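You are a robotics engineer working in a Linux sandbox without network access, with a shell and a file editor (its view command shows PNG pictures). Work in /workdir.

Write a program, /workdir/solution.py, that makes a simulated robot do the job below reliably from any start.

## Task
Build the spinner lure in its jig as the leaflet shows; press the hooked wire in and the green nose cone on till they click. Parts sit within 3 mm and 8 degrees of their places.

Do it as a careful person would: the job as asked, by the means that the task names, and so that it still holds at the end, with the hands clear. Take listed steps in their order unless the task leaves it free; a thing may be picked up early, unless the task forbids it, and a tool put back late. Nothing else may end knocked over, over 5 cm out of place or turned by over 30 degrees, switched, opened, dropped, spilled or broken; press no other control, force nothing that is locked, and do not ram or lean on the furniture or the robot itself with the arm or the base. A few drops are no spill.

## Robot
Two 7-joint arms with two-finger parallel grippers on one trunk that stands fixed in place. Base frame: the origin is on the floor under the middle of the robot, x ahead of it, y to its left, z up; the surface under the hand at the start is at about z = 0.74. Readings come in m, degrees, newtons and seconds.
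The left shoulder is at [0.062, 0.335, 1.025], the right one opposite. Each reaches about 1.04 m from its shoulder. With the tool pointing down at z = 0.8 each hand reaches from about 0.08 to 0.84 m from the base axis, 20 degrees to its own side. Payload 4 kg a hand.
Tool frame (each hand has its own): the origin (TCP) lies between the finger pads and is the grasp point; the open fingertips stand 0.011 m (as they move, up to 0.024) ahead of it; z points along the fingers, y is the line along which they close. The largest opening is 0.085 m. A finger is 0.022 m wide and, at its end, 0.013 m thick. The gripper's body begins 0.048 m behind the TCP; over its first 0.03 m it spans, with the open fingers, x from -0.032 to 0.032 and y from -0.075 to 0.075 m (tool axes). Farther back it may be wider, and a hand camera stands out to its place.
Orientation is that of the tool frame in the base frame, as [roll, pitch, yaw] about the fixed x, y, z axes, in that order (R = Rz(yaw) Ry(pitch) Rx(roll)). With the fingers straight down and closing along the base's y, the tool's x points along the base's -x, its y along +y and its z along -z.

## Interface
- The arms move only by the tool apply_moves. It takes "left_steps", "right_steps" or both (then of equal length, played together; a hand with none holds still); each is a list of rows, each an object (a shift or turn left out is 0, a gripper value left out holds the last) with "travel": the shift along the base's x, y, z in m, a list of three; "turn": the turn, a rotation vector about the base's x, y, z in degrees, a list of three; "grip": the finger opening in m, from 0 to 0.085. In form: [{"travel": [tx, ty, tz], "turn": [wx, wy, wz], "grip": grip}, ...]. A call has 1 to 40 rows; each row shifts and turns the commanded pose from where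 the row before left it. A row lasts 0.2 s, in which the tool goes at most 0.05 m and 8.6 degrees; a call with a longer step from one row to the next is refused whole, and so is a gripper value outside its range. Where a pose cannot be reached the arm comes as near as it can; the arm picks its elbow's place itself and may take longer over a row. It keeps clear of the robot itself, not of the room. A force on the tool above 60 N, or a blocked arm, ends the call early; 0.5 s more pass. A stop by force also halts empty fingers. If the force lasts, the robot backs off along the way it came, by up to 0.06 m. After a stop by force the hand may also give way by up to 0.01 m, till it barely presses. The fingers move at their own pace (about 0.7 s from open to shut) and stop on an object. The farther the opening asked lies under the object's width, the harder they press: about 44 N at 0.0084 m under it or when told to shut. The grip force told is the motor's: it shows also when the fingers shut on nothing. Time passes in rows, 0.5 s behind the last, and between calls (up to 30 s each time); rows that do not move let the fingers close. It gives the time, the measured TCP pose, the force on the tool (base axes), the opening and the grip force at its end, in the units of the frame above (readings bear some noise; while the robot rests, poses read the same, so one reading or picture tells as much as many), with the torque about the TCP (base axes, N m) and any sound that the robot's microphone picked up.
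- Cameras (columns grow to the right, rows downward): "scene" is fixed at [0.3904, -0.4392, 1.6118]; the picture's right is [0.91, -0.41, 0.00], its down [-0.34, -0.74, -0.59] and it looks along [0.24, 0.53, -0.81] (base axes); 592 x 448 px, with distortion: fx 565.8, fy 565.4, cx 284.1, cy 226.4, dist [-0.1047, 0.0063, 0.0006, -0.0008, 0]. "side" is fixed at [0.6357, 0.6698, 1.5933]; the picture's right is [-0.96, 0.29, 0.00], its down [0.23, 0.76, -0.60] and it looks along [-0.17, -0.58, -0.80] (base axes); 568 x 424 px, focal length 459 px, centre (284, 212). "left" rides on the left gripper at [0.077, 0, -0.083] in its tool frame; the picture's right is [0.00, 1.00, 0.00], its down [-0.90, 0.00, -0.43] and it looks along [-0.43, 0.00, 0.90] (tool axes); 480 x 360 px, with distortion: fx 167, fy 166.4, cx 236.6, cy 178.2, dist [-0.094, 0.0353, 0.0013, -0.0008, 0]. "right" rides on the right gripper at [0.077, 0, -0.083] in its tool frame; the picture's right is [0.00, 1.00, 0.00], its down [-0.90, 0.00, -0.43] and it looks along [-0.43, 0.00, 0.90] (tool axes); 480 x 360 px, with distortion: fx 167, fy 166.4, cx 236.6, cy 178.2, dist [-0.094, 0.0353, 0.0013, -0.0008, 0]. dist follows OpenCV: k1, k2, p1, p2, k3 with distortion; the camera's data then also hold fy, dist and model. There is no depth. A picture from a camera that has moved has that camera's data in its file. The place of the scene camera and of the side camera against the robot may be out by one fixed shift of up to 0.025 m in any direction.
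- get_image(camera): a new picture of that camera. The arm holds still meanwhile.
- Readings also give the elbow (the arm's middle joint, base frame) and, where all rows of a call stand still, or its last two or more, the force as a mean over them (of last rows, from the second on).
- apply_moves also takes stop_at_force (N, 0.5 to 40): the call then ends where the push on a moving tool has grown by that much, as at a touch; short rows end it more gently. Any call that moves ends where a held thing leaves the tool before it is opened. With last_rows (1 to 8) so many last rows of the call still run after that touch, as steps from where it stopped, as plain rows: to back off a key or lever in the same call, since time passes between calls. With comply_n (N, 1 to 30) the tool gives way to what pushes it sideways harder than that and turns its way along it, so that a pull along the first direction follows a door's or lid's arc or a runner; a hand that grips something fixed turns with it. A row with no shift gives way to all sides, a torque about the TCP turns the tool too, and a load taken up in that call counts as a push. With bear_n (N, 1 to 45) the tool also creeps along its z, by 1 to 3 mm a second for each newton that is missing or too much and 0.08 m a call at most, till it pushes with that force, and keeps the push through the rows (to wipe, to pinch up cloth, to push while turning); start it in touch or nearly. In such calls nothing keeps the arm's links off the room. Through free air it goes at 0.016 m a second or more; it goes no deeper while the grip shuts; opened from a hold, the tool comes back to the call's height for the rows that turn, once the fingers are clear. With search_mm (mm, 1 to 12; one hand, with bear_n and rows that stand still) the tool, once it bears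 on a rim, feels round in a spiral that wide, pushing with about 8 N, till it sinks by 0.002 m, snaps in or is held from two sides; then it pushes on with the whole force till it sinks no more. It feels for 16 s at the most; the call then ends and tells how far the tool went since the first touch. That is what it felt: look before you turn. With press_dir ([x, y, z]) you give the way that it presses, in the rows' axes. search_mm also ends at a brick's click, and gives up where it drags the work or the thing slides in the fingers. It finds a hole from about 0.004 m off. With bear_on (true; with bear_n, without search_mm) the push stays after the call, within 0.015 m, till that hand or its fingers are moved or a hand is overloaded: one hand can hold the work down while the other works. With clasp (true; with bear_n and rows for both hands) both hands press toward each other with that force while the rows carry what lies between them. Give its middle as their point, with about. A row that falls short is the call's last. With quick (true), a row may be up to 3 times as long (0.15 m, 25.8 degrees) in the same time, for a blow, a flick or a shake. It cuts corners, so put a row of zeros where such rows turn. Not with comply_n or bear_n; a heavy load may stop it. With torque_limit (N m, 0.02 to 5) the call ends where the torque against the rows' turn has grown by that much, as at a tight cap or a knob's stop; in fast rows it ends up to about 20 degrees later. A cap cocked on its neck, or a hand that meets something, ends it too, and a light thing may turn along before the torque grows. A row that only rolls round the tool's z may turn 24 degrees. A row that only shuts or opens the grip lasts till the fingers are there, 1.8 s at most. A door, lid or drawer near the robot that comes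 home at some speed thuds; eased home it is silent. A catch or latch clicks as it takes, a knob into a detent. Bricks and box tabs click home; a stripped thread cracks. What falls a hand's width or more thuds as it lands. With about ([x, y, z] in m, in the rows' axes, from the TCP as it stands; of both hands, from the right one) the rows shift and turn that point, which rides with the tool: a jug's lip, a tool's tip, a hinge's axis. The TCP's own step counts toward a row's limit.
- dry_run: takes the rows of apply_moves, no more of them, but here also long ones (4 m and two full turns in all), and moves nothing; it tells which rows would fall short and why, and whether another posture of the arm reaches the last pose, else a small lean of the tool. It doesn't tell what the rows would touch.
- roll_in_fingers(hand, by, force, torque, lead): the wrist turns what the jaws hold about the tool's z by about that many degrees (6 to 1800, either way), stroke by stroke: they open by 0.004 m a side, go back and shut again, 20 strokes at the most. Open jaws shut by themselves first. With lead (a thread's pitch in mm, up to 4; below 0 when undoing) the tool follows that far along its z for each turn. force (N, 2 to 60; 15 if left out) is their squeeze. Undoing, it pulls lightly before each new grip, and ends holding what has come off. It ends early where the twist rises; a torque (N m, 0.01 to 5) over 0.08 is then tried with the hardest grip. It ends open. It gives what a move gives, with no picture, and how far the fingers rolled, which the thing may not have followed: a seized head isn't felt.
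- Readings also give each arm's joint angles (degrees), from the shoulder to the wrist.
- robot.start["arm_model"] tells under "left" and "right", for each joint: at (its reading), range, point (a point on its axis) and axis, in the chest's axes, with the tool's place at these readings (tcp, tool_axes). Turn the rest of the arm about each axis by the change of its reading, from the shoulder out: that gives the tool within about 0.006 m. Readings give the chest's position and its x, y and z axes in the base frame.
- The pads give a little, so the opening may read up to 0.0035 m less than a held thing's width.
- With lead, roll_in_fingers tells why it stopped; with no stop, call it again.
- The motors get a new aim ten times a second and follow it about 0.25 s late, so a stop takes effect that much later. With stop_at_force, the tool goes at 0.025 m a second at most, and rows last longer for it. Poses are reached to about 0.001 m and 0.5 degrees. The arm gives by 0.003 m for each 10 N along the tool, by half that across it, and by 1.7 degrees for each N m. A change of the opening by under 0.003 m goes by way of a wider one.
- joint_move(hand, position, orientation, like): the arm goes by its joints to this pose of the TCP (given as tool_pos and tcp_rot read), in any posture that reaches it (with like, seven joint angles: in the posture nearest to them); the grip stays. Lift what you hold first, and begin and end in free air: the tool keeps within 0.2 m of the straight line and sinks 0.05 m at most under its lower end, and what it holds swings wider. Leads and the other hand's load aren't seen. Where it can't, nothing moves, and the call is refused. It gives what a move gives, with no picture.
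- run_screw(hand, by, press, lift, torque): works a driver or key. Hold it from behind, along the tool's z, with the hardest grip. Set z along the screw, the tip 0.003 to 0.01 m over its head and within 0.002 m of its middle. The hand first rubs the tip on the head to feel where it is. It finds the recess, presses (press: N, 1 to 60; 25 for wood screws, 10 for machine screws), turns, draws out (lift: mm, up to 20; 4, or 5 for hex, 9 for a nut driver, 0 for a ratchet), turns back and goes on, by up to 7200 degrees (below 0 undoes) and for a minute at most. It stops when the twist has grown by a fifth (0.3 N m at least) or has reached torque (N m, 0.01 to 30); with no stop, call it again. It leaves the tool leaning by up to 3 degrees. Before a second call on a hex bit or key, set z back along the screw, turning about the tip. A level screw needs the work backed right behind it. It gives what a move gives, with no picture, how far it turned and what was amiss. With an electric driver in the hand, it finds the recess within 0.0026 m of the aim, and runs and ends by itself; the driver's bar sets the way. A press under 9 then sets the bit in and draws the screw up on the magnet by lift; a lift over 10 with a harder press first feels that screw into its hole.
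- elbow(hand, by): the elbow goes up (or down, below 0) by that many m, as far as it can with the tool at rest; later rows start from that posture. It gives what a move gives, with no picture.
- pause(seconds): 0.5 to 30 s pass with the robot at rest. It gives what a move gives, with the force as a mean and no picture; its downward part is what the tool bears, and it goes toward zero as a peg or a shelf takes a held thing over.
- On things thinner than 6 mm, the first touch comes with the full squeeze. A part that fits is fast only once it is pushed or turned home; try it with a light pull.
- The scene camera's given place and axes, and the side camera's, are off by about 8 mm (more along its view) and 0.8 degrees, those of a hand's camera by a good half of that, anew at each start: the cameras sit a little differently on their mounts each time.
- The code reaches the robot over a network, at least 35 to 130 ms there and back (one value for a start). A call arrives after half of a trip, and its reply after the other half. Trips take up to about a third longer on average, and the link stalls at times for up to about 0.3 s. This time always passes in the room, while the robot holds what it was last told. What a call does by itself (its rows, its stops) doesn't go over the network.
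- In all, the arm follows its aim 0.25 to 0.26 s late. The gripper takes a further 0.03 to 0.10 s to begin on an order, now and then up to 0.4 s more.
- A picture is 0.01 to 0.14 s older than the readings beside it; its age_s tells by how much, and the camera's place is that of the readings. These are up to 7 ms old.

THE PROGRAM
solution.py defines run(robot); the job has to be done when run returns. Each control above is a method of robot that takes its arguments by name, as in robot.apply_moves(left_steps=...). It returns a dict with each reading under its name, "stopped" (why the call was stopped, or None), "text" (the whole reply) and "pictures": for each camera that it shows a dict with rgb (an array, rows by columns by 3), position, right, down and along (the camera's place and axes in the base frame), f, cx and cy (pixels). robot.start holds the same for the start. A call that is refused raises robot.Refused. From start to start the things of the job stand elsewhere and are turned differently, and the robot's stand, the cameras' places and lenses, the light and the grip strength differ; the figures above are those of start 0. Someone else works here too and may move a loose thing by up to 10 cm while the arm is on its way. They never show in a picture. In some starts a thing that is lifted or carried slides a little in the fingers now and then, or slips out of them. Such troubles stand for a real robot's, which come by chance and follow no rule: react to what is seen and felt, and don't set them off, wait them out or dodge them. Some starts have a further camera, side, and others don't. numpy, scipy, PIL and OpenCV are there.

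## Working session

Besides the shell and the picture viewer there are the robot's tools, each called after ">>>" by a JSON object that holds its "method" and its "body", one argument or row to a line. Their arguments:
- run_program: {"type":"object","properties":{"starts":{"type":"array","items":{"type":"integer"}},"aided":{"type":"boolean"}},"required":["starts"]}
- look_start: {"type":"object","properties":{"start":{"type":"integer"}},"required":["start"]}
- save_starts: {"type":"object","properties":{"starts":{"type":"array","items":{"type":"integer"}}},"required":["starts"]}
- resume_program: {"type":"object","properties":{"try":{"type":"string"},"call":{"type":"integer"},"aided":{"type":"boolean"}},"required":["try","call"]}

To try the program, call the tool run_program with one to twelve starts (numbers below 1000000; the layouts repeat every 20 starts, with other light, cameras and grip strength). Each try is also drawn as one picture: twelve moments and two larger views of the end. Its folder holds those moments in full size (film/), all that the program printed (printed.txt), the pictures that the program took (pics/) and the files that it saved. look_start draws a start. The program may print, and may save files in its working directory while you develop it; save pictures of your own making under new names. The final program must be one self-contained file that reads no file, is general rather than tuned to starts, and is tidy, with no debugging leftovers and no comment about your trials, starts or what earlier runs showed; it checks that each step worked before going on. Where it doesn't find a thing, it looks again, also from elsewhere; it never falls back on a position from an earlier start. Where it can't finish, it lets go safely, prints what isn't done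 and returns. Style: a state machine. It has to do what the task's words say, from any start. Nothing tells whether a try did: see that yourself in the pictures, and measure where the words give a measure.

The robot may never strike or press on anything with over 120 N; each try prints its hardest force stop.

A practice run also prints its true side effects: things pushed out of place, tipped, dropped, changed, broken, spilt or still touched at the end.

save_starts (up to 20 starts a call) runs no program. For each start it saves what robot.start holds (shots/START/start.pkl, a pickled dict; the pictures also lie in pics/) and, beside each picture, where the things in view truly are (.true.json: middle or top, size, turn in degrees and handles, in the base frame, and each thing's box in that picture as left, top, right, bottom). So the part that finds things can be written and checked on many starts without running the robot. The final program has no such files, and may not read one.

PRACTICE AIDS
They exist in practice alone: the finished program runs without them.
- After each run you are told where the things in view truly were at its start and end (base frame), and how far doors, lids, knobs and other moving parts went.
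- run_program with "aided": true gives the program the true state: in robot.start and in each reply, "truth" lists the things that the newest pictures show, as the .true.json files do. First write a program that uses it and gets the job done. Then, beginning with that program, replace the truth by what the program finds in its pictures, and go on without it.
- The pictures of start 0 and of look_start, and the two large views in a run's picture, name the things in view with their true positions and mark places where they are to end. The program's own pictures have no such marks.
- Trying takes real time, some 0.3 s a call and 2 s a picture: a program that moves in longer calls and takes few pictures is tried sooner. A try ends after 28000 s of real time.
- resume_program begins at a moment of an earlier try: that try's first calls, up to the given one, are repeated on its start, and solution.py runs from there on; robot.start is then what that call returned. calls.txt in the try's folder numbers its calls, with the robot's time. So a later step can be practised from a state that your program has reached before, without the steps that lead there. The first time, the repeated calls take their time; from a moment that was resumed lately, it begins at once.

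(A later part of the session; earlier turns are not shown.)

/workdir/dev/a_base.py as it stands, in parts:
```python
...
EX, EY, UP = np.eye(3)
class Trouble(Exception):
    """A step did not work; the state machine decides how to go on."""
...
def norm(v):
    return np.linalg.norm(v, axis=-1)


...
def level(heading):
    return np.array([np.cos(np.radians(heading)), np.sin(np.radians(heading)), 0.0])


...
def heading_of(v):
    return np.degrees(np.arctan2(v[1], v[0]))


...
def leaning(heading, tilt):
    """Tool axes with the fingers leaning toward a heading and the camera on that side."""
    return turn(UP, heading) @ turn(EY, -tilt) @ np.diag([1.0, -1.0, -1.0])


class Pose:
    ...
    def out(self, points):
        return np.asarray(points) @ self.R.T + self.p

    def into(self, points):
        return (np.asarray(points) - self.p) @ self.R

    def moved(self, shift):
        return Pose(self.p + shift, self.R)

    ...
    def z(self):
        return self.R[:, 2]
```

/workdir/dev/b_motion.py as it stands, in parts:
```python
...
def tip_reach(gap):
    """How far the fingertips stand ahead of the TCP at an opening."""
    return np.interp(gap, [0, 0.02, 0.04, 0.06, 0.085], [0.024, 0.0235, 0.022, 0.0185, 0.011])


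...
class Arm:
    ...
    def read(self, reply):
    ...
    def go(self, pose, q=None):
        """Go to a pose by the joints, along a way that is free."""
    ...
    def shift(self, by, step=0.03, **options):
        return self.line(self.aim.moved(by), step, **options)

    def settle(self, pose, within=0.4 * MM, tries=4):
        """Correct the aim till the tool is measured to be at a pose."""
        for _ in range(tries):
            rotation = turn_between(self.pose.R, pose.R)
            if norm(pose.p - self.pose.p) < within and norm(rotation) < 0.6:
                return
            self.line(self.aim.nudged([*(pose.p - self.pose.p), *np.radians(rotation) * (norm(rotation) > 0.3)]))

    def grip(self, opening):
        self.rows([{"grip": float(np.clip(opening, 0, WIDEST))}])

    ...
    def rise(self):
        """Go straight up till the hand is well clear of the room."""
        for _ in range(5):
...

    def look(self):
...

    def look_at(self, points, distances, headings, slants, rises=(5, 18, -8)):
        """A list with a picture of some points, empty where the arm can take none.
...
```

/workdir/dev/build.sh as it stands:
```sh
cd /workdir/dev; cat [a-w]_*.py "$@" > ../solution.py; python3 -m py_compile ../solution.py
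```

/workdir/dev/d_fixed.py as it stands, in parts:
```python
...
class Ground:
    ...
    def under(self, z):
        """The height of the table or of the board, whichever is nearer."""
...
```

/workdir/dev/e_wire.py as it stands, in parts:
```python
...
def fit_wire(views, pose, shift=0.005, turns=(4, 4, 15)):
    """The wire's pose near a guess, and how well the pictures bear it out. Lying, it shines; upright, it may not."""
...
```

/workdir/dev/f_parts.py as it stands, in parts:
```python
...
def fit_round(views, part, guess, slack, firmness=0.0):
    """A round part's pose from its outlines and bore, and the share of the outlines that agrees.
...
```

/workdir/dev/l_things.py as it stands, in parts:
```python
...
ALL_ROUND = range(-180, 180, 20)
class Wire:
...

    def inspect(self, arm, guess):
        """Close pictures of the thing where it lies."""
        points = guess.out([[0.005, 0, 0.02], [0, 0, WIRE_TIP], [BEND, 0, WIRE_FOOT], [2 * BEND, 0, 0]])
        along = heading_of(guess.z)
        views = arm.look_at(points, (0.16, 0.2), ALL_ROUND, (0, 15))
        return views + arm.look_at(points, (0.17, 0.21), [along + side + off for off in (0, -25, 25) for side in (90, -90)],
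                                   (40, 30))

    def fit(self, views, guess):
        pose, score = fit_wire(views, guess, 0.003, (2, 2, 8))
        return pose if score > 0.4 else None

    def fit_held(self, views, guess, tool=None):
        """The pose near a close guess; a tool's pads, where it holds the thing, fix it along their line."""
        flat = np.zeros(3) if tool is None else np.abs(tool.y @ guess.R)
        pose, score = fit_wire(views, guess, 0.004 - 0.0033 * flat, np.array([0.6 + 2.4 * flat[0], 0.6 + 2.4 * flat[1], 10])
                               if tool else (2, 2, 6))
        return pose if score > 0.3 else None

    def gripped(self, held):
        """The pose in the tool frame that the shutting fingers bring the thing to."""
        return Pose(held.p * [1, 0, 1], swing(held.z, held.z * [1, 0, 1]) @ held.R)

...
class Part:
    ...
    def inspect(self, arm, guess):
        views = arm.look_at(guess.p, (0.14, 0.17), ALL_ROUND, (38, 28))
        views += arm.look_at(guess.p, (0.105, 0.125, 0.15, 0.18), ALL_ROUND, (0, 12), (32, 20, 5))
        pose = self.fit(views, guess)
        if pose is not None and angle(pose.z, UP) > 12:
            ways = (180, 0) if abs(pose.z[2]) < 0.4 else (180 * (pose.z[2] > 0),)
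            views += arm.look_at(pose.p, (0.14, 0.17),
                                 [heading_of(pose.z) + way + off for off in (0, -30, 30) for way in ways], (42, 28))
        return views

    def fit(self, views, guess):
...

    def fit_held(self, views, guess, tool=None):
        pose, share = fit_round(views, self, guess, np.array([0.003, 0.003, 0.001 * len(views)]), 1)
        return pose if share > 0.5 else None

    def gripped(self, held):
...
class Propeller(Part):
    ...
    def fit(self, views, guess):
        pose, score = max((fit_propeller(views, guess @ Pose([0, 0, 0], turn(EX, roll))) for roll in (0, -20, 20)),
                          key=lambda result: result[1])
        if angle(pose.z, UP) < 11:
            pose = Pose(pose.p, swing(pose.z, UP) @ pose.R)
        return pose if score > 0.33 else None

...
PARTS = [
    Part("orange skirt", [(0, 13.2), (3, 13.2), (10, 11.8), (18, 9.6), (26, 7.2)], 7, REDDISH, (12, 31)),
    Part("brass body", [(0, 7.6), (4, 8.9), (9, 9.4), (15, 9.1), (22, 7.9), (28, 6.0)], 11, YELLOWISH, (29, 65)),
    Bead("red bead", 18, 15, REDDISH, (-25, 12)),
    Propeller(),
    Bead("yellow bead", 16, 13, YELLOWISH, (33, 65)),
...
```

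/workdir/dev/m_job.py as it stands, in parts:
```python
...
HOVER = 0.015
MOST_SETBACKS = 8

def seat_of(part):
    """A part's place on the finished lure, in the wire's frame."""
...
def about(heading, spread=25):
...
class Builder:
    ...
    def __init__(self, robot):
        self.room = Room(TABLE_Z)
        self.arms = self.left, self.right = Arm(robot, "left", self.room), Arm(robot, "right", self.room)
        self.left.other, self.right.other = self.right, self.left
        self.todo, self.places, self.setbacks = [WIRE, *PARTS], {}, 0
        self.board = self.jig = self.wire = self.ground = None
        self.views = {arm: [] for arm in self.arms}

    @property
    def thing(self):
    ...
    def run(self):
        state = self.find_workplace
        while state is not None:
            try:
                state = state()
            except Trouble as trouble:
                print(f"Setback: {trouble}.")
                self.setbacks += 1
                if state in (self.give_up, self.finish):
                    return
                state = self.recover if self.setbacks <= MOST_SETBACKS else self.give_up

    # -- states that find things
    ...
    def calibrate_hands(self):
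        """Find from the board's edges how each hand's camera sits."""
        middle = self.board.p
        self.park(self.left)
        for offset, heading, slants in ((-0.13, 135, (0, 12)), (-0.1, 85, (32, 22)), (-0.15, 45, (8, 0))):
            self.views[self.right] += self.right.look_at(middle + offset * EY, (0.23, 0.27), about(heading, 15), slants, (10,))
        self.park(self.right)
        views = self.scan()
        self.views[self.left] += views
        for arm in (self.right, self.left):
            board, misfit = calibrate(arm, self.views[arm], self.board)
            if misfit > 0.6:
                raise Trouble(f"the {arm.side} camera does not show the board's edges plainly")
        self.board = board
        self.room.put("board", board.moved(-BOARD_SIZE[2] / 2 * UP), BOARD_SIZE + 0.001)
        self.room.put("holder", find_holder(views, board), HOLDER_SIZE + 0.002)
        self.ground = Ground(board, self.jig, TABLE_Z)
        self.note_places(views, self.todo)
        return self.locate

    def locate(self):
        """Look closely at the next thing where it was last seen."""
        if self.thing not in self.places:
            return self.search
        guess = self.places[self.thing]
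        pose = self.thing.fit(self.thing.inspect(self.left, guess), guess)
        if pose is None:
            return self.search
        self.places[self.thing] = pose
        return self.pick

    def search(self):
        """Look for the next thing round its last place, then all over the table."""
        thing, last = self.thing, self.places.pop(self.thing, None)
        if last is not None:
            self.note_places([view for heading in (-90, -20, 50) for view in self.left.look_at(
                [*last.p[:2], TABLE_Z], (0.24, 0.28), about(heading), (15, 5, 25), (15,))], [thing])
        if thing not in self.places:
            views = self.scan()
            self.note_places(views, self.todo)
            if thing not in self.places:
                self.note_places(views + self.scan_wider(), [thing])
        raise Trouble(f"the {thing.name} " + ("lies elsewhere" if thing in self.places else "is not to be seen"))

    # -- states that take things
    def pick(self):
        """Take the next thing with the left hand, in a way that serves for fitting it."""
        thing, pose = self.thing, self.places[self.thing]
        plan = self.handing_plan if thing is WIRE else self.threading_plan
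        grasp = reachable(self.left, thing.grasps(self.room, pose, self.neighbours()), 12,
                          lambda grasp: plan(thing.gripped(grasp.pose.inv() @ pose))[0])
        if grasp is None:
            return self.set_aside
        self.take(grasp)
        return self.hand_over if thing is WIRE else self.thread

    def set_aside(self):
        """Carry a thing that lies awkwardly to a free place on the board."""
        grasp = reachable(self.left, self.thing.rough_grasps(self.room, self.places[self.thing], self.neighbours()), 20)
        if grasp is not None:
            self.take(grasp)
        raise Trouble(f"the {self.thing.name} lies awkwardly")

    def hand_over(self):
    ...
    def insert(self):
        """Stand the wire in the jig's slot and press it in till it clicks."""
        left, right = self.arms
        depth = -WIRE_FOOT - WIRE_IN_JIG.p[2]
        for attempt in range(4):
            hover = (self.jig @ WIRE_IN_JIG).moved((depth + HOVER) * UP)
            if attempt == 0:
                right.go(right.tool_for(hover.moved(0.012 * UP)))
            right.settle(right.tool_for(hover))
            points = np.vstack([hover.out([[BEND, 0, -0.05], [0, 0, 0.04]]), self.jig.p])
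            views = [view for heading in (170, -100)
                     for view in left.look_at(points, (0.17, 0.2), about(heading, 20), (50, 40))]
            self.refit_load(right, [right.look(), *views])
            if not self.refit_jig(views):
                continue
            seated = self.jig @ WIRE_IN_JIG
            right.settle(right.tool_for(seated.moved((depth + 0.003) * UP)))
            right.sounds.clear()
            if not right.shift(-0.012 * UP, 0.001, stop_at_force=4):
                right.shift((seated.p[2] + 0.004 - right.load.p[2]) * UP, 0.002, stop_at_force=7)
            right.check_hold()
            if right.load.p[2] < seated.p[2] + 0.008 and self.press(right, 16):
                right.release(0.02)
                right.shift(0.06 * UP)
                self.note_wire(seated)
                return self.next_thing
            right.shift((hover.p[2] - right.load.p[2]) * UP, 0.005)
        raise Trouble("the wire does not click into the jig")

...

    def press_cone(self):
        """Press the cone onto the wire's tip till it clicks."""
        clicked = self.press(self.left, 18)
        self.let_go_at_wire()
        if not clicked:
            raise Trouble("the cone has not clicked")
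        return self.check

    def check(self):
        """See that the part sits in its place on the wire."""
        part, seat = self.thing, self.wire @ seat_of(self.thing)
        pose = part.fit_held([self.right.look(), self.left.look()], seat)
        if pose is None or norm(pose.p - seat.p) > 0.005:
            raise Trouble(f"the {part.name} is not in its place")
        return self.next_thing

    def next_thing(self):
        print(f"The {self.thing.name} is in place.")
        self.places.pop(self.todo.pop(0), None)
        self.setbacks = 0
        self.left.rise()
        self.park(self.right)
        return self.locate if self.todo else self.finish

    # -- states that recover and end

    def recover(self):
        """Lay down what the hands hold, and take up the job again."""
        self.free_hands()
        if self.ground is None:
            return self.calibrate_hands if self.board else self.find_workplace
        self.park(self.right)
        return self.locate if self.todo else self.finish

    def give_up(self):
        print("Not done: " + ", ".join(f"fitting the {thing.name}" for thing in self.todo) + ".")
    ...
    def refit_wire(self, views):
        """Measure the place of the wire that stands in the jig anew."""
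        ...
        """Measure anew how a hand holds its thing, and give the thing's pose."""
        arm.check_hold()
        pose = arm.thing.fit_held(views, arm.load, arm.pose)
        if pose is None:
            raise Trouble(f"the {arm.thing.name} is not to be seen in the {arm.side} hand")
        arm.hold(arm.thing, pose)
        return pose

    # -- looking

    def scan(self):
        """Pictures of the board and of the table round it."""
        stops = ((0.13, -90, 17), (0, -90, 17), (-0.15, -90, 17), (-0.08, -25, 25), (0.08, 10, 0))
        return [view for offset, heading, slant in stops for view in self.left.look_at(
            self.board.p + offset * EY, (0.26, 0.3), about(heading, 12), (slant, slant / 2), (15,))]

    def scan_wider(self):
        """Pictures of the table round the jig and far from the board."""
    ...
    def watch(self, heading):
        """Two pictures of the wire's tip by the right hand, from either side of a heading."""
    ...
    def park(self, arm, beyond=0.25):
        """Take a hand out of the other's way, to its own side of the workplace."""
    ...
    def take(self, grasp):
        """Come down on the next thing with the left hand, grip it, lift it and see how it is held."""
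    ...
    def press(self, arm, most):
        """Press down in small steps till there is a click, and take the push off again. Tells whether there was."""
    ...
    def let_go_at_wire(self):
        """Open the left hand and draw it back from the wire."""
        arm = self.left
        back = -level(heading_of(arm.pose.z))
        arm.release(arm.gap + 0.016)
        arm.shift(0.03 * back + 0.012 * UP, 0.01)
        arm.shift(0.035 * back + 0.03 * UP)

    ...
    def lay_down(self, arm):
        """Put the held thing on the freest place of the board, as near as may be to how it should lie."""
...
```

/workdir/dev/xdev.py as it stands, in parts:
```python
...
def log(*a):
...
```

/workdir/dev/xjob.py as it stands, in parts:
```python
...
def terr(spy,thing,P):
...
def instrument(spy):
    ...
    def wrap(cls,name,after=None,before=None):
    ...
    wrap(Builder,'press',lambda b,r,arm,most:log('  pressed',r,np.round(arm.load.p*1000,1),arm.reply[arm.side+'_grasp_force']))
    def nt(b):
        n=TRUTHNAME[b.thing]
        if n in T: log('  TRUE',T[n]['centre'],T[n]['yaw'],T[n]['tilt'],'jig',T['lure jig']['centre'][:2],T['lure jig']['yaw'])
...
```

```bash
cd /workdir/dev; python3 - <<'E'
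s=open('l_things.py').read()
s=s.replace('''    def fit(self, views, guess):
        pose, score = fit_wire(views, guess, 0.003, (2, 2, 8))''','''    def fit(self, views, guess, ground):
        pose, score = fit_wire(views, guess, 0.003, (2, 2, 8))''')
i=s.index('        """The pose near a close guess; a tool'); j=s.index('    def gripped(self, held):')
s=s[:i]+'''        """The pose near a close guess. The pads of a tool that holds the wire keep it in their plane."""
        if tool is None:
            pose, score = fit_wire(views, guess, 0.003, (2, 2, 4))
        else:
            pads, endwise = np.abs(tool.y @ guess.R), abs(tool.z @ guess.z) > 0.7
            pose, score = fit_wire(views, guess, 0.004 - 0.0032 * pads, (*(0.6 + 2.4 * pads[:2]), 15 if endwise else 1))
        return pose if score > 0.3 else None

'''+s[j:]
s=s.replace('''        views += arm.look_at(guess.p, (0.105, 0.125, 0.15, 0.18), ALL_ROUND, (0, 12), (32, 20, 5))
        pose = self.fit(views, guess)
''','''        views += arm.look_at(guess.p, (0.14, 0.16, 0.19), ALL_ROUND, (0, 12), (32, 20, 5))
        pose = self.fit(views, guess, ground)
''')
s=s.replace("def inspect(self, arm, guess):","def inspect(self, arm, guess, ground):")
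s=s.replace('''    def fit(self, views, guess):
        pose, share = fit_round(views, self, guess, 0.004)
        return pose if share > 0.65 else None
''','''    def fit(self, views, guess, ground):
        pose, share = fit_round(views, self, guess, 0.004)
        return self.resting(pose, ground) if share > 0.65 else None

    def resting(self, pose, ground):
        """The pose, set right onto the table or the board where it about stands on one."""
        foot = pose.p[2] - self.half
        error = foot - ground.under(foot)
        return pose.moved(-error * UP) if abs(error) < 0.003 and abs(pose.z[2]) > 0.999 else pose
''')
s=s.replace('''        pose, share = fit_round(views, self, guess, np.array([0.003, 0.003, 0.001 * len(views)]), 1)
''','''        slack = np.array([0.003, 0.003, 0.001 * len(views)])
        pose, share = fit_round(views, self, guess, slack, 12 / len(views) ** 2)
''')
s=s.replace('''    def fit(self, views, guess):
        pose = super().fit(views, guess)''','''    def fit(self, views, guess, ground):
        pose = super().fit(views, guess, ground)''')
s=s.replace('''    def fit(self, views, guess):
        pose, score = max(''','''    def fit(self, views, guess, ground):
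        pose, score = max(''')
s=s.replace("        return pose if score > 0.33 else None","        return self.resting(pose, ground) if score > 0.33 else None")
open('l_things.py','w').write(s)

s=open('m_job.py').read()
s=s.replace("MOST_SETBACKS = 8","MOST_SETBACKS = 12")
s=s.replace("self.board = self.jig = self.wire = self.ground = None\n","self.board = self.jig = self.wire = self.ground = None\n        self.cone_clicked = False\n")
s=s.replace('''                self.setbacks += 1
                if state in (self.give_up, self.finish):
                    return
                state = self.recover if self.setbacks <= MOST_SETBACKS else self.give_up
''','''                state = None if state in (self.give_up, self.finish) else self.again(self.recover)

    def again(self, state):
        """A state that repeats some work, as long as there have not been too many such."""
        self.setbacks += 1
        return state if self.setbacks <= MOST_SETBACKS else self.give_up
''')
s=s.replace('''        pose = self.thing.fit(self.thing.inspect(self.left, guess), guess)
''','''        pose = self.thing.fit(self.thing.inspect(self.left, guess, self.ground), guess, self.ground)
''')
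s=s.replace('''        raise Trouble(f"the {thing.name} " + ("lies elsewhere" if thing in self.places else "is not to be seen"))
''','''        if thing not in self.places:
            self.setbacks += 3
            raise Trouble(f"the {thing.name} is not to be seen")
        return self.again(self.locate)
''')
s=s.replace('''        if grasp is not None:
            self.take(grasp)
        raise Trouble(f"the {self.thing.name} lies awkwardly")
''','''        if grasp is None:
            raise Trouble(f"the fingers have no way to the {self.thing.name}")
        self.take(grasp)
        self.lay_down(self.left)
        return self.again(self.locate)
''')
s=s.replace('''            views = [view for heading in (170, -100)
                     for view in left.look_at(points, (0.17, 0.2), about(heading, 20), (50, 40))]
''','''            views = [view for side in (40, -40)
                     for view in left.look_at(points, (0.16, 0.19), about(heading_of(hover.x) + side, 12), (55, 45))]
''')
i=s.index("    def press_cone(self):"); j=s.index("    def next_thing(self):")
s=s[:i]+'''    def press_cone(self):
        """Press the cone onto the wire's tip till it clicks."""
        self.cone_clicked = self.press(self.left, 18)
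        self.let_go_at_wire()
        return self.check

    def tamp_cone(self):
        """Press on the cone's top with shut fingers."""
        left, top = self.left, self.wire.out(seat_of(self.thing).p + (self.thing.half + 0.006) * UP)
        left.rise()
        left.grip(0)
        left.go(Pose(top + (tip_reach(0) + 0.04) * UP, leaning(heading_of(self.wire.x), 0)))
        left.settle(left.aim.moved(-0.025 * UP))
        left.sounds.clear()
        left.shift(-0.014 * UP, 0.001, stop_at_force=4)
        self.cone_clicked = self.press(left, 25)
        left.shift(0.05 * UP)
        if not self.cone_clicked:
            raise Trouble("the cone does not click")
        return self.check

    def check(self):
        """See that the part sits in its place on the wire."""
        part = self.thing
        pose = self.seated(part, [self.right.look(), self.left.look()])
        if pose is None:
            self.park(self.left, 0.0)
            views = self.watch(90)
            self.refit_wire(views)
            pose = self.seated(part, views)
        if pose is None:
            return self.search
        return self.tamp_cone if part is PARTS[-1] and not self.cone_clicked else self.next_thing

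'''+s[j:]
s=s.replace('''        self.park(self.right)
        return self.locate if self.todo else self.finish

    def give_up''','''        self.park(self.right)
        if not self.todo:
            return self.finish
        last = self.places.get(self.thing)
        return self.check if self.wire and last and norm((last.p - self.wire.p)[:2]) < 0.02 else self.locate

    def give_up''')
s=s.replace('''    # -- looking
''','''    def seated(self, part, views):
        """The part's pose if the pictures show it in its place on the wire, else None."""
        seat = self.wire @ seat_of(part)
        pose = part.fit_held(views, seat)
        return pose if pose and norm((pose.p - seat.p) * [1, 1, 0.5]) < 0.004 else None

    # -- looking
''')
s=s.replace('''        back = -level(heading_of(arm.pose.z))
''','''        back = -level(heading_of(arm.pose.z))
        self.places[arm.thing] = arm.load
''')
open('m_job.py','w').write(s)
s=open('xjob.py').read()
s=s.replace("    def nt(b):","    wrap(Builder,'seated',lambda b,r,part,views:log('  seated',terr(spy,part,r),r and np.round((b.wire@seat_of(part)).into(r.p)*1000,1)))\n    def nt(b):")
open('xjob.py','w').write(s)
E
sh build.sh xdev.py xjob.py
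```

```text
(no output)
```

>>> {"method": "run_program", "body": {
  "starts": [22,20,21,23,24,26],
  "aided": true
}}

```text
start 22: the program ran to its end; ended at 158 s after 76 calls; force stops 0; side effects: lure wire is still touched; picture: runs/012_start22/film.png
truly, at the start (base frame, m): lure skirt middle [0.405, 0.281, 0.753], turned -21.0 degrees; brass lure body middle [0.463, 0.193, 0.763], turned 112.0 degrees; red bead middle [0.523, 0.246, 0.747], turned -123.0 degrees; lure propeller middle [0.482, 0.122, 0.756], turned 89.0 degrees; yellow bead middle [0.586, -0.055, 0.746], turned 74.0 degrees; hooked wire middle [0.385, 0.015, 0.752], turned -145.0 degrees; nose cone middle [0.271, 0.119, 0.763], turned -86.0 degrees; lure jig middle [0.41, -0.265, 0.766], turned -90.0 degrees; lure parts board middle [0.374, 0.059, 0.761], turned -90.0 degrees; lure leaflet middle [0.715, -0.009, 0.873], turned -88.0 degrees
truly, at the end (base frame, m): lure skirt middle [0.405, 0.281, 0.753], turned -21.0 degrees; brass lure body middle [0.463, 0.193, 0.763], turned 112.0 degrees; red bead middle [0.523, 0.246, 0.747], turned -123.0 degrees; lure propeller middle [0.482, 0.122, 0.756], turned 89.0 degrees; yellow bead middle [0.586, -0.055, 0.746], turned 74.0 degrees; hooked wire middle [0.417, -0.266, 0.932], turned -95.0 degrees; nose cone middle [0.271, 0.119, 0.763], turned -86.0 degrees; lure jig middle [0.41, -0.265, 0.766], turned -90.0 degrees; yellow beaded hook middle [0.327, -0.558, 0.756], turned -82.0 degrees; blue beaded hook middle [0.413, -0.576, 0.756], turned -96.0 degrees; red beaded hook middle [0.509, -0.562, 0.756], turned -76.0 degrees; lure parts board middle [0.374, 0.059, 0.761], turned -90.0 degrees; yellow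 rig braid middle [0.341, -0.663, 0.75]; lure leaflet middle [0.715, -0.009, 0.873], turned -88.0 degrees; rig parts board middle [0.42, -0.675, 0.747], turned -90.0 degrees; blue rig braid middle [0.421, -0.678, 0.75]
Setback: the left arm's move was refused: it found no way there; nothing moved.
Setback: the left arm has no free way.
Setback: the left arm has no free way.
Setback: the left arm has no free way.
Setback: the left arm has no free way.
Setback: the left arm has no free way.
Setback: the left arm has no free way.
Setback: the left arm has no free way.
Setback: the left arm has no free way.
Setback: the left arm has no free way.
Setback: the left arm has no free way.
Setback: the left arm has no free way.
Setback: the left arm has no free way.
Not done: fitting the hooked wire, fitting the orange skirt, fitting the brass body, fitting the red bead, fitting the propeller, fitting the yellow bead, fitting the nose cone.
Setback: the left arm has no free way.

start 20: the program ran to its end; ended at 543 s after 329 calls; force stops 0; side effects: none; picture: runs/012_start20/film.png
truly, at the start (base frame, m): lure skirt middle [0.514, 0.304, 0.762], turned -109.0 degrees; brass lure body middle [0.547, 0.376, 0.763], turned 143.0 degrees; red bead middle [0.463, 0.431, 0.747], turned 52.0 degrees; lure propeller middle [0.577, 0.426, 0.747], turned -157.0 degrees; yellow bead middle [0.542, 0.058, 0.746], turned -83.0 degrees; hooked wire middle [0.404, 0.323, 0.75], turned 66.0 degrees; nose cone middle [0.669, 0.253, 0.754], turned -156.0 degrees; lure parts board middle [0.52, 0.245, 0.761], turned -90.0 degrees; lure jig middle [0.51, -0.115, 0.766], turned -90.0 degrees
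truly, at the end (base frame, m): lure skirt middle [0.511, -0.101, 0.837], turned 118.0 degrees; brass lure body middle [0.51, -0.102, 0.864], turned -23.0 degrees; red bead middle [0.51, -0.102, 0.886], turned -134.0 degrees; lure propeller middle [0.51, -0.102, 0.9], turned -90.0 degrees; yellow bead middle [0.542, 0.058, 0.746], turned -83.0 degrees; hooked wire middle [0.51, -0.113, 0.843], turned -91.0 degrees; nose cone middle [0.669, 0.253, 0.754], turned -156.0 degrees; lure jig middle [0.51, -0.115, 0.766], turned -90.0 degrees; yellow beaded hook middle [0.427, -0.408, 0.756], turned -82.0 degrees; lure parts board middle [0.52, 0.245, 0.761], turned -90.0 degrees; blue beaded hook middle [0.512, -0.425, 0.756], turned -96.0 degrees; yellow rig braid middle [0.441, -0.513, 0.75]; blue rig braid middle [0.521, -0.528, 0.75]; rig parts board middle [0.52, -0.525, 0.747], turned -90.0 degrees; red beaded hook middle [0.609, -0.412, 0.756], turned -76.0 degrees; yellow lead weight middle [0.446, -0.597, 0.757], turned -104.0 degrees
The hooked wire is in place.
The orange skirt is in place.
The brass body is in place.
The red bead is in place.
The propeller is in place.
Setback: the fingers have no way to the yellow bead.
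Setback: the fingers have no way to the yellow bead.
Setback: the fingers have no way to the yellow bead.
Setback: the fingers have no way to the yellow bead.
Setback: the fingers have no way to the yellow bead.
Setback: the fingers have no way to the yellow bead.
Setback: the fingers have no way to the yellow bead.
Setback: the fingers have no way to the yellow bead.
Setback: the fingers have no way to the yellow bead.
Setback: the fingers have no way to the yellow bead.
Setback: the fingers have no way to the yellow bead.
Setback: the fingers have no way to the yellow bead.
Setback: the fingers have no way to the yellow bead.
Not done: fitting the yellow bead, fitting the nose cone.

start 21: the program ran to its end; ended at 559 s after 349 calls; force stops 0; side effects: none; picture: runs/012_start21/film.png
truly, at the start (base frame, m): lure skirt middle [0.314, 0.326, 0.762], turned -31.0 degrees; brass lure body middle [0.374, 0.26, 0.763], turned 177.0 degrees; red bead middle [0.5, 0.006, 0.747], turned 163.0 degrees; lure propeller middle [0.362, 0.011, 0.747], turned -167.0 degrees; yellow bead middle [0.49, 0.275, 0.746], turned 77.0 degrees; hooked wire middle [0.592, 0.219, 0.743], turned -100.0 degrees; nose cone middle [0.3, 0.251, 0.763], turned 173.0 degrees; lure jig middle [0.36, -0.165, 0.766], turned -90.0 degrees; lure leaflet middle [0.709, -0.085, 0.873], turned -93.0 degrees; lure parts board middle [0.332, 0.212, 0.761], turned -83.0 degrees
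truly, at the end (base frame, m): lure skirt middle [0.36, -0.152, 0.837], turned 71.0 degrees; brass lure body middle [0.361, -0.151, 0.864], turned -2.0 degrees; red bead middle [0.36, -0.152, 0.886], turned 74.0 degrees; lure propeller middle [0.361, -0.152, 0.9], turned 85.0 degrees; yellow bead middle [0.49, 0.275, 0.746], turned 77.0 degrees; hooked wire middle [0.36, -0.163, 0.843], turned -91.0 degrees; nose cone middle [0.3, 0.251, 0.763], turned 173.0 degrees; lure parts board middle [0.332, 0.212, 0.761], turned -83.0 degrees; blue beaded hook middle [0.362, -0.476, 0.756], turned -96.0 degrees; red beaded hook middle [0.459, -0.462, 0.756], turned -76.0 degrees; yellow beaded hook middle [0.277, -0.458, 0.756], turned -82.0 degrees; blue rig braid middle [0.37, -0.578, 0.75]; rig parts board middle [0.37, -0.575, 0.747], turned -90.0 degrees; red rig braid middle [0.458, -0.569, 0.75]; yellow rig braid middle [0.29, -0.563, 0.75]; yellow lead weight middle [0.296, -0.647, 0.757], turned -104.0 degrees
The hooked wire is in place.
The orange skirt is in place.
The brass body is in place.
The red bead is in place.
Setback: the jig is not to be seen.
The propeller is in place.
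Setback: the fingers have no way to the yellow bead.
Setback: the fingers have no way to the yellow bead.
Setback: the fingers have no way to the yellow bead.
Setback: the fingers have no way to the yellow bead.
Setback: the fingers have no way to the yellow bead.
Setback: the fingers have no way to the yellow bead.
Setback: the fingers have no way to the yellow bead.
Setback: the fingers have no way to the yellow bead.
Setback: the fingers have no way to the yellow bead.
Setback: the fingers have no way to the yellow bead.
Setback: the fingers have no way to the yellow bead.
Setback: the fingers have no way to the yellow bead.
Setback: the fingers have no way to the yellow bead.
Not done: fitting the yellow bead, fitting the nose cone.

start 23: the program ran to its end; ended at 552 s after 342 calls; force stops 0; side effects: none; picture: runs/012_start23/film.png
truly, at the start (base frame, m): lure skirt middle [0.538, -0.019, 0.762], turned 43.0 degrees; brass lure body middle [0.378, 0.131, 0.754], turned -48.0 degrees; red bead middle [0.72, 0.135, 0.747], turned 40.0 degrees; lure propeller middle [0.432, 0.183, 0.756], turned -138.0 degrees; yellow bead middle [0.366, 0.083, 0.746], turned -94.0 degrees; hooked wire middle [0.601, -0.049, 0.749], turned 178.0 degrees; nose cone middle [0.36, 0.048, 0.754], turned -117.0 degrees; lure jig middle [0.51, -0.265, 0.766], turned -90.0 degrees; lure parts board middle [0.529, 0.093, 0.761], turned -88.0 degrees; lure leaflet middle [0.825, -0.134, 0.873], turned -89.0 degrees; yellow beaded hook middle [0.427, -0.558, 0.756], turned -82.0 degrees; blue beaded hook middle [0.513, -0.575, 0.756], turned -96.0 degrees; red beaded hook middle [0.609, -0.562, 0.756], turned -76.0 degrees
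truly, at the end (base frame, m): lure skirt middle [0.51, -0.252, 0.837], turned -41.0 degrees; brass lure body middle [0.511, -0.251, 0.864], turned 176.0 degrees; red bead middle [0.51, -0.251, 0.886], turned -49.0 degrees; lure propeller middle [0.51, -0.251, 0.9], turned -109.0 degrees; yellow bead middle [0.569, -0.015, 0.755], turned 54.0 degrees; hooked wire middle [0.51, -0.263, 0.843], turned -91.0 degrees; nose cone middle [0.352, -0.035, 0.754], turned -117.0 degrees; lure parts board middle [0.529, 0.093, 0.761], turned -88.0 degrees; lure leaflet middle [0.825, -0.134, 0.873], turned -89.0 degrees; yellow beaded hook middle [0.427, -0.558, 0.756], turned -82.0 degrees; blue beaded hook middle [0.513, -0.575, 0.756], turned -96.0 degrees; yellow rig braid middle [0.441, -0.663, 0.75]; lure jig middle [0.51, -0.265, 0.766], turned -90.0 degrees; rig parts board middle [0.52, -0.675, 0.747], turned -90.0 degrees; red beaded hook middle [0.609, -0.562, 0.756], turned -76.0 degrees; yellow lead weight middle [0.446, -0.747, 0.757], turned -104.0 degrees
The hooked wire is in place.
The orange skirt is in place.
The brass body is in place.
The red bead is in place.
The propeller is in place.
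Setback: the fingers have no way to the yellow bead.
Setback: the fingers have no way to the yellow bead.
Setback: the fingers have no way to the yellow bead.
Setback: the fingers have no way to the yellow bead.
Setback: the fingers have no way to the yellow bead.
Setback: the fingers have no way to the yellow bead.
Setback: the fingers have no way to the yellow bead.
Setback: the fingers have no way to the yellow bead.
Setback: the fingers have no way to the yellow bead.
Setback: the fingers have no way to the yellow bead.
Setback: the fingers have no way to the yellow bead.
Setback: the fingers have no way to the yellow bead.
Not done: fitting the yellow bead, fitting the nose cone.

start 24: the program ran to its end; ended at 359 s after 193 calls; force stops 0; side effects: lure wire is still touched; picture: runs/012_start24/film.png
truly, at the start (base frame, m): lure skirt middle [0.568, 0.236, 0.753], turned -2.0 degrees; brass lure body middle [0.364, 0.116, 0.763], turned -128.0 degrees; red bead middle [0.426, 0.162, 0.756], turned 111.0 degrees; lure propeller middle [0.27, 0.312, 0.747], turned 83.0 degrees; yellow bead middle [0.492, 0.082, 0.755], turned -22.0 degrees; hooked wire middle [0.52, 0.322, 0.751], turned -116.0 degrees; nose cone middle [0.62, 0.093, 0.754], turned 43.0 degrees; lure parts board middle [0.42, 0.195, 0.761], turned -90.0 degrees; lure jig middle [0.41, -0.165, 0.766], turned -90.0 degrees
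truly, at the end (base frame, m): lure skirt middle [0.568, 0.236, 0.753], turned -2.0 degrees; brass lure body middle [0.373, 0.13, 0.763], turned -128.0 degrees; red bead middle [0.436, 0.177, 0.756], turned 111.0 degrees; lure propeller middle [0.27, 0.312, 0.747], turned 83.0 degrees; yellow bead middle [0.502, 0.097, 0.755], turned -22.0 degrees; hooked wire middle [0.408, -0.165, 0.924], turned -100.0 degrees; nose cone middle [0.62, 0.093, 0.754], turned 43.0 degrees; lure jig middle [0.41, -0.165, 0.766], turned -90.0 degrees; yellow beaded hook middle [0.327, -0.458, 0.756], turned -82.0 degrees; blue beaded hook middle [0.412, -0.476, 0.756], turned -96.0 degrees; red beaded hook middle [0.509, -0.462, 0.756], turned -76.0 degrees; yellow rig braid middle [0.34, -0.563, 0.75]; rig parts board middle [0.42, -0.575, 0.747], turned -90.0 degrees; blue rig braid middle [0.42, -0.578, 0.75]; red rig braid middle [0.508, -0.569, 0.75]; yellow lead weight middle [0.346, -0.647, 0.757], turned -104.0 degrees
Setback: the fingers met something over the hooked wire.
Setback: the left hand has no proper hold of the hooked wire.
Setback: the left hand has no proper hold of the hooked wire.
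Setback: the left arm's move was refused: it found no way there; nothing moved.
Setback: the left arm has no free way.
Setback: the left arm has no free way.
Setback: the left arm has no free way.
Setback: the left arm has no free way.
Setback: the left arm has no free way.
Setback: the left arm has no free way.
Not done: fitting the hooked wire, fitting the orange skirt, fitting the brass body, fitting the red bead, fitting the propeller, fitting the yellow bead, fitting the nose cone.
Setback: the left arm has no free way.

start 26: the program ran to its end; ended at 559 s after 309 calls; force stops 0; side effects: lure wire on the floor; picture: runs/012_start26/film.png
truly, at the start (base frame, m): lure skirt middle [0.541, 0.057, 0.762], turned 58.0 degrees; brass lure body middle [0.399, -0.001, 0.754], turned -40.0 degrees; red bead middle [0.661, 0.22, 0.747], turned -72.0 degrees; lure propeller middle [0.568, 0.349, 0.747], turned 0.0 degrees; yellow bead middle [0.377, 0.292, 0.746], turned -53.0 degrees; hooked wire middle [0.396, 0.185, 0.749], turned 92.0 degrees; nose cone middle [0.525, 0.183, 0.763], turned 84.0 degrees; lure parts board middle [0.52, 0.145, 0.761], turned -90.0 degrees; lure jig middle [0.51, -0.215, 0.766], turned -90.0 degrees; lure leaflet middle [0.831, -0.148, 0.873], turned -109.0 degrees
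truly, at the end (base frame, m): lure skirt middle [0.537, 0.059, 0.762], turned 54.0 degrees; brass lure body middle [0.397, 0.0, 0.754], turned -39.0 degrees; red bead middle [0.661, 0.22, 0.747], turned -72.0 degrees; lure propeller middle [0.568, 0.349, 0.747], turned 0.0 degrees; yellow bead middle [0.377, 0.292, 0.746], turned -53.0 degrees; hooked wire middle [0.544, -0.162, 0.003], turned 51.0 degrees; nose cone middle [0.519, 0.185, 0.763], turned 85.0 degrees; lure jig middle [0.51, -0.215, 0.766], turned -90.0 degrees; yellow beaded hook middle [0.427, -0.508, 0.756], turned -82.0 degrees; blue beaded hook middle [0.512, -0.525, 0.756], turned -96.0 degrees; yellow rig braid middle [0.441, -0.613, 0.75]; blue rig braid middle [0.521, -0.628, 0.75]; rig parts board middle [0.52, -0.625, 0.747], turned -90.0 degrees; red beaded hook middle [0.609, -0.512, 0.756], turned -76.0 degrees; red rig braid middle [0.608, -0.619, 0.75]; blue lead weight middle [0.52, -0.722, 0.757], turned -80.0 degrees
Setback: the left arm's move was refused: it found no way there; nothing moved.
Setback: the left arm was stopped: stopped (left hand): the held thing left the tool; the commanded pose is now the measured one.
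Setback: the left arm's move was refused: it found no way there; nothing moved.
Setback: the left arm was stopped: stopped (left hand): the held thing left the tool; the commanded pose is now the measured one.
Setback: the left arm's move was refused: it found no way there; nothing moved.
Setback: the left arm's move was refused: it found no way there; nothing moved.
Setback: the left arm's move was refused: it found no way there; nothing moved.
Setback: the left arm's move was refused: it found no way there; nothing moved.
Setback: the left arm's move was refused: it found no way there; nothing moved.
Not done: fitting the hooked wire, fitting the orange skirt, fitting the brass body, fitting the red bead, fitting the propeller, fitting the yellow bead, fitting the nose cone.
```

```bash
cd /workdir; for s in 22 24 26; do echo == $s; grep -v "^recover\|no free way" runs/012_start$s/log.txt | cut -c1-250 | sed -n '5,60p'; done; tail -32 runs/012_start22/calls.txt | head -20 | tr '\n' ';'
```

```text
== 22
  board [ 0.2 -0.1  0. ] -0.3 holder [0.056 0.105 0.017] [7, 5]
locate:hooked wire c26 p12 t60 cpu24
  at [-0.2 -0.2  1.7] dir 0.2 tilt -0.4 roll -9 pick
pick:hooked wire c31 p14 t83 cpu26
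  grasp cost 0.1 open 28/12 head 125 tilt 2 [-5.   0.  18.5]
  load(1) [ 0.6 -0.8  1.6] dir -0.4 tilt -1.1 roll -9 moved [-1.1  0.   0.1] [-0.  1.  0.] gap 11.6
hand_over:hooked wire c44 p16 t98 cpu26
  load(2) [-0.7  0.9 -7.5] dir 1.7 tilt -4.0 roll -6 moved [-5.7  0.9  6.7] [-0.  3. -1.] gap 11.6
insert:hooked wire c63 p18 t136 cpu27
  !! the left arm's move was refused: it found no way there; nothing moved
give_up:hooked wire c76 p19 t158 cpu38
END t158 calls 76 pics 19 {'get_image': (19, 16), 'joint_move': (29, 82), 'apply_moves': (23, 24)}
== 24
  board [-0.   0.2  0. ] -0.0 holder [0.055 0.105 0.017] [7, 5]
locate:hooked wire c26 p12 t51 cpu24
  at [-101.1 -516.6   -8.8] dir -64.0 tilt 12.3 roll -3 search
search:hooked wire c32 p14 t80 cpu25
  places(3) hook None
  places(5) hook [-239.5    7.     1.4] dir 130.3 tilt 5.7 roll -5 | oran [-0.6  0.3  0.3] tilt 0/0 | bras [0.2 0.5 2.1] tilt 0/0 | red  [-0.2  0.6  2.8] tilt 0/0 | prop [1.8 0.2 3.7] yaw 3 tilt 4/0 | yell [-1.1  1.6  3.8] tilt 0/0 | nose [-2.3  1.  
locate:hooked wire c51 p22 t121 cpu41
  at [-239.5    7.     1.4] dir 130.3 tilt 5.7 roll -5 search
search:hooked wire c56 p24 t144 cpu41
    no view left [0.277 0.3   0.74 ] [-20, -45, 5]
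  places(2) hook [34.6 23.8 -1.7] dir -106.8 tilt 12.4 roll 7
locate:hooked wire c60 p26 t153 cpu44
  at [34.6 23.8 -1.7] dir -106.8 tilt 12.4 roll 7 search
search:hooked wire c66 p28 t168 cpu45
  places(3) hook [ 0.1 -0.2 -0.1] dir -0.4 tilt -0.6 roll -3
locate:hooked wire c72 p31 t178 cpu47
  at [ 0.6 -0.2  0.8] dir 0.5 tilt -1.4 roll 1 pick
pick:hooked wire c77 p33 t186 cpu48
  grasp cost 1.6 open 14/3 head 154 tilt 7 [-60.    0.   19.9]
    l stop  short 1.8 F [0.1 0.3 0.9] load None 
  !! the fingers met something over the hooked wire
locate:hooked wire c88 p34 t202 cpu48
  at [ 0.5 -0.2  0.9] dir 0.5 tilt -1.5 roll 2 pick
pick:hooked wire c94 p36 t210 cpu49
  grasp cost 1.6 open 14/3 head 154 tilt 7 [-60.   -0.   19.9]
    l stop  short 2.0 F [-0.1 -1.1  0.6] load None 
  !! the left hand has no proper hold of the hooked wire
locate:hooked wire c110 p37 t232 cpu50
  at [ 0.4 -0.4  0.7] dir 0.8 tilt -1.4 roll 1 pick
pick:hooked wire c116 p39 t240 cpu50
  grasp cost 1.0 open 19/3 head 151 tilt 7 [-60.    0.   19.9]
  !! the left hand has no proper hold of the hooked wire
locate:hooked wire c132 p40 t261 cpu51
  at [0.7 0.  1. ] dir 0.7 tilt -1.4 roll -2 pick
pick:hooked wire c138 p42 t269 cpu52
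  grasp cost 0.8 open 19/3 head -29 tilt 6 [-22.    0.   20.3]
  load(1) [-1.3 -0.   0.6] dir 0.7 tilt -1.0 roll -2 moved [-1.6 -0.3  0. ] [ 0.  0. -0.] gap 3.2
hand_over:hooked wire c153 p44 t292 cpu53
  load(2) [ 0.1 -0.7  0.9] dir 2.2 tilt -1.0 roll -2 moved [0.2 0.2 0.8] [ 0. -0.  0.] gap 3.2
insert:hooked wire c171 p46 t322 cpu53
  !! the left arm's move was refused: it found no way there; nothing moved
give_up:hooked wire c193 p47 t359 cpu61
END t359 calls 193 pics 47 {'get_image': (47, 33), 'joint_move': (81, 149), 'apply_moves': (59, 55)}
== 26
  board [0.2 0.4 0. ] 0.1 holder [0.055 0.106 0.017] [7, 5]
locate:hooked wire c27 p12 t59 cpu23
  at [-0.1  0.   1.3] dir -0.3 tilt -0.1 roll -3 pick
pick:hooked wire c31 p14 t81 cpu24
  grasp cost 0.1 open 28/12 head -178 tilt 6 [ 5.  -0.  17.3]
  load(1) [0.1 0.6 3. ] dir -0.7 tilt 0.6 roll -2 moved [ 0.2  0.4 -1.7] [0. 1. 1.] gap 11.9
hand_over:hooked wire c46 p16 t107 cpu25
  load(2) [0.3 0.6 0.4] dir -0.1 tilt 0.2 roll -2 moved [-0.4 -0.3  2.1] [ 0.  0. -1.] gap 11.9
insert:hooked wire c66 p18 t146 cpu26
  !! the left arm's move was refused: it found no way there; nothing moved
locate:hooked wire c95 p19 t212 cpu27
  at [ 10.5 -10.7  39.6] dir 98.5 tilt -25.1 roll -70 search
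search:hooked wire c99 p21 t219 cpu28
  places(3) hook [-1.3  0.5  3.8] dir -0.1 tilt -0.2 roll -15
locate:hooked wire c106 p24 t235 cpu30
  at [-1.1  0.8  1.8] dir 0.1 tilt 0.2 roll -14 pick
pick:hooked wire c111 p26 t242 cpu31
  grasp cost 0.1 open 28/12 head -169 tilt 5 [-5.   0.  18.9]
  load(1) [-1.8 -0.8 -4.9] dir -1.6 tilt 9.4 roll -14 moved [ 0.7 -0.3  0.7] [-0. -0. -0.] gap 11.6
hand_over:hooked wire c126 p28 t272 cpu32
  !! the left arm was stopped: stopped (left hand): the held thing left the tool; the commanded pose is now the measured one
locate:hooked wire c130 p28 t278 cpu32
  at [-3.3  4.5 89.4] dir -179.2 tilt -13.1 roll -14 search
search:hooked wire c135 p30 t285 cpu33
  places(3) hook [-0.  -0.1  1.8] dir -0.2 tilt -0.4 roll 3
locate:hooked wire c141 p33 t298 cpu35
  at [0.1 0.1 0.1] dir -0.2 tilt 0.5 roll 3 pick
pick:hooked wire c145 p35 t305 cpu36
  grasp cost 0.1 open 28/12 head -152 tilt 7 [-5.   0.  17.7]
  load(1) [-0.8  0.7  2. ] dir -0.7 tilt -0.1 roll 3 moved [-0.2  0.7 -1.2] [0. 1. 1.] gap 11.9
hand_over:hooked wire c160 p37 t330 cpu37
  load(2) [0.  3.9 2.3] dir -0.3 tilt 4.3 roll 1 moved [-0.1 -0.4 -4.4] [ 0. -4. -1.] gap 11.9
insert:hooked wire c179 p39 t363 cpu37
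  !! the left arm's move was refused: it found no way there; nothing moved
locate:hooked wire c208 p40 t429 cpu38
  at [13.2  3.3 39.1] dir -99.0 tilt -25.5 roll -71 search
search:hooked wire c212 p42 t437 cpu39
  places(3) hook [-0.7 -0.1  1.9] dir -0.2 tilt 0.5 roll -15
locate:hooked wire c219 p45 t452 cpu41
  at [-0.7  0.3  0.6] dir -0.2 tilt 0.1 roll -15 pick
pick:hooked wire c226 p47 t465 cpu42
  grasp cost 0.2 open 28/12 head -153 tilt 6 [-5.  -0.  19.7]
  load(1) [ 0.5  0.7 -0.3] dir -0.3 tilt 1.3 roll -15 moved [-1.6  0.4  0.2] [-0. -0.  0.] gap 11.5
hand_over:hooked wire c235 p49 t479 cpu42
  !! the left arm was stopped: stopped (left hand): the held thing left the tool; the commanded pose is now the measured one
locate:hooked wire c239 p49 t487 cpu42
  at [-155.    77.1  864.7] dir -86.2 tilt -36.1 roll -12 search
search:hooked wire c245 p51 t497 cpu43
  places(3) hook [-43.4 -31.7 753.6] dir -14.9 tilt -7.1 roll -4
locate:hooked wire c251 p54 t510 cpu46
  !! the left arm's move was refused: it found no way there; nothing moved
locate:hooked wire c262 p55 t522 cpu46
  !! the left arm's move was refused: it found no way there; nothing moved
locate:hooked wire c274 p56 t531 cpu47
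  !! the left arm's move was refused: it found no way there; nothing moved
locate:hooked wire c286 p57 t540 cpu47
40 94.7 s apply_moves;41 96.2 s apply_moves;42 97.2 s apply_moves;43 98.2 s apply_moves;44 98.2 s get_image;45 105.4 s joint_move;46 109.0 s joint_move;47 112.7 s joint_move;48 114.1 s apply_moves;49 120.1 s joint_move;50 120.1 s get_image;51 120.2 s get_image;52 121.2 s apply_moves;53 122.0 s apply_moves;54 124.8 s apply_moves;55 125.5 s apply_moves;56 126.3 s apply_moves;57 127.0 s apply_moves;58 127.8 s apply_moves;59 128.9 s apply_moves;
```

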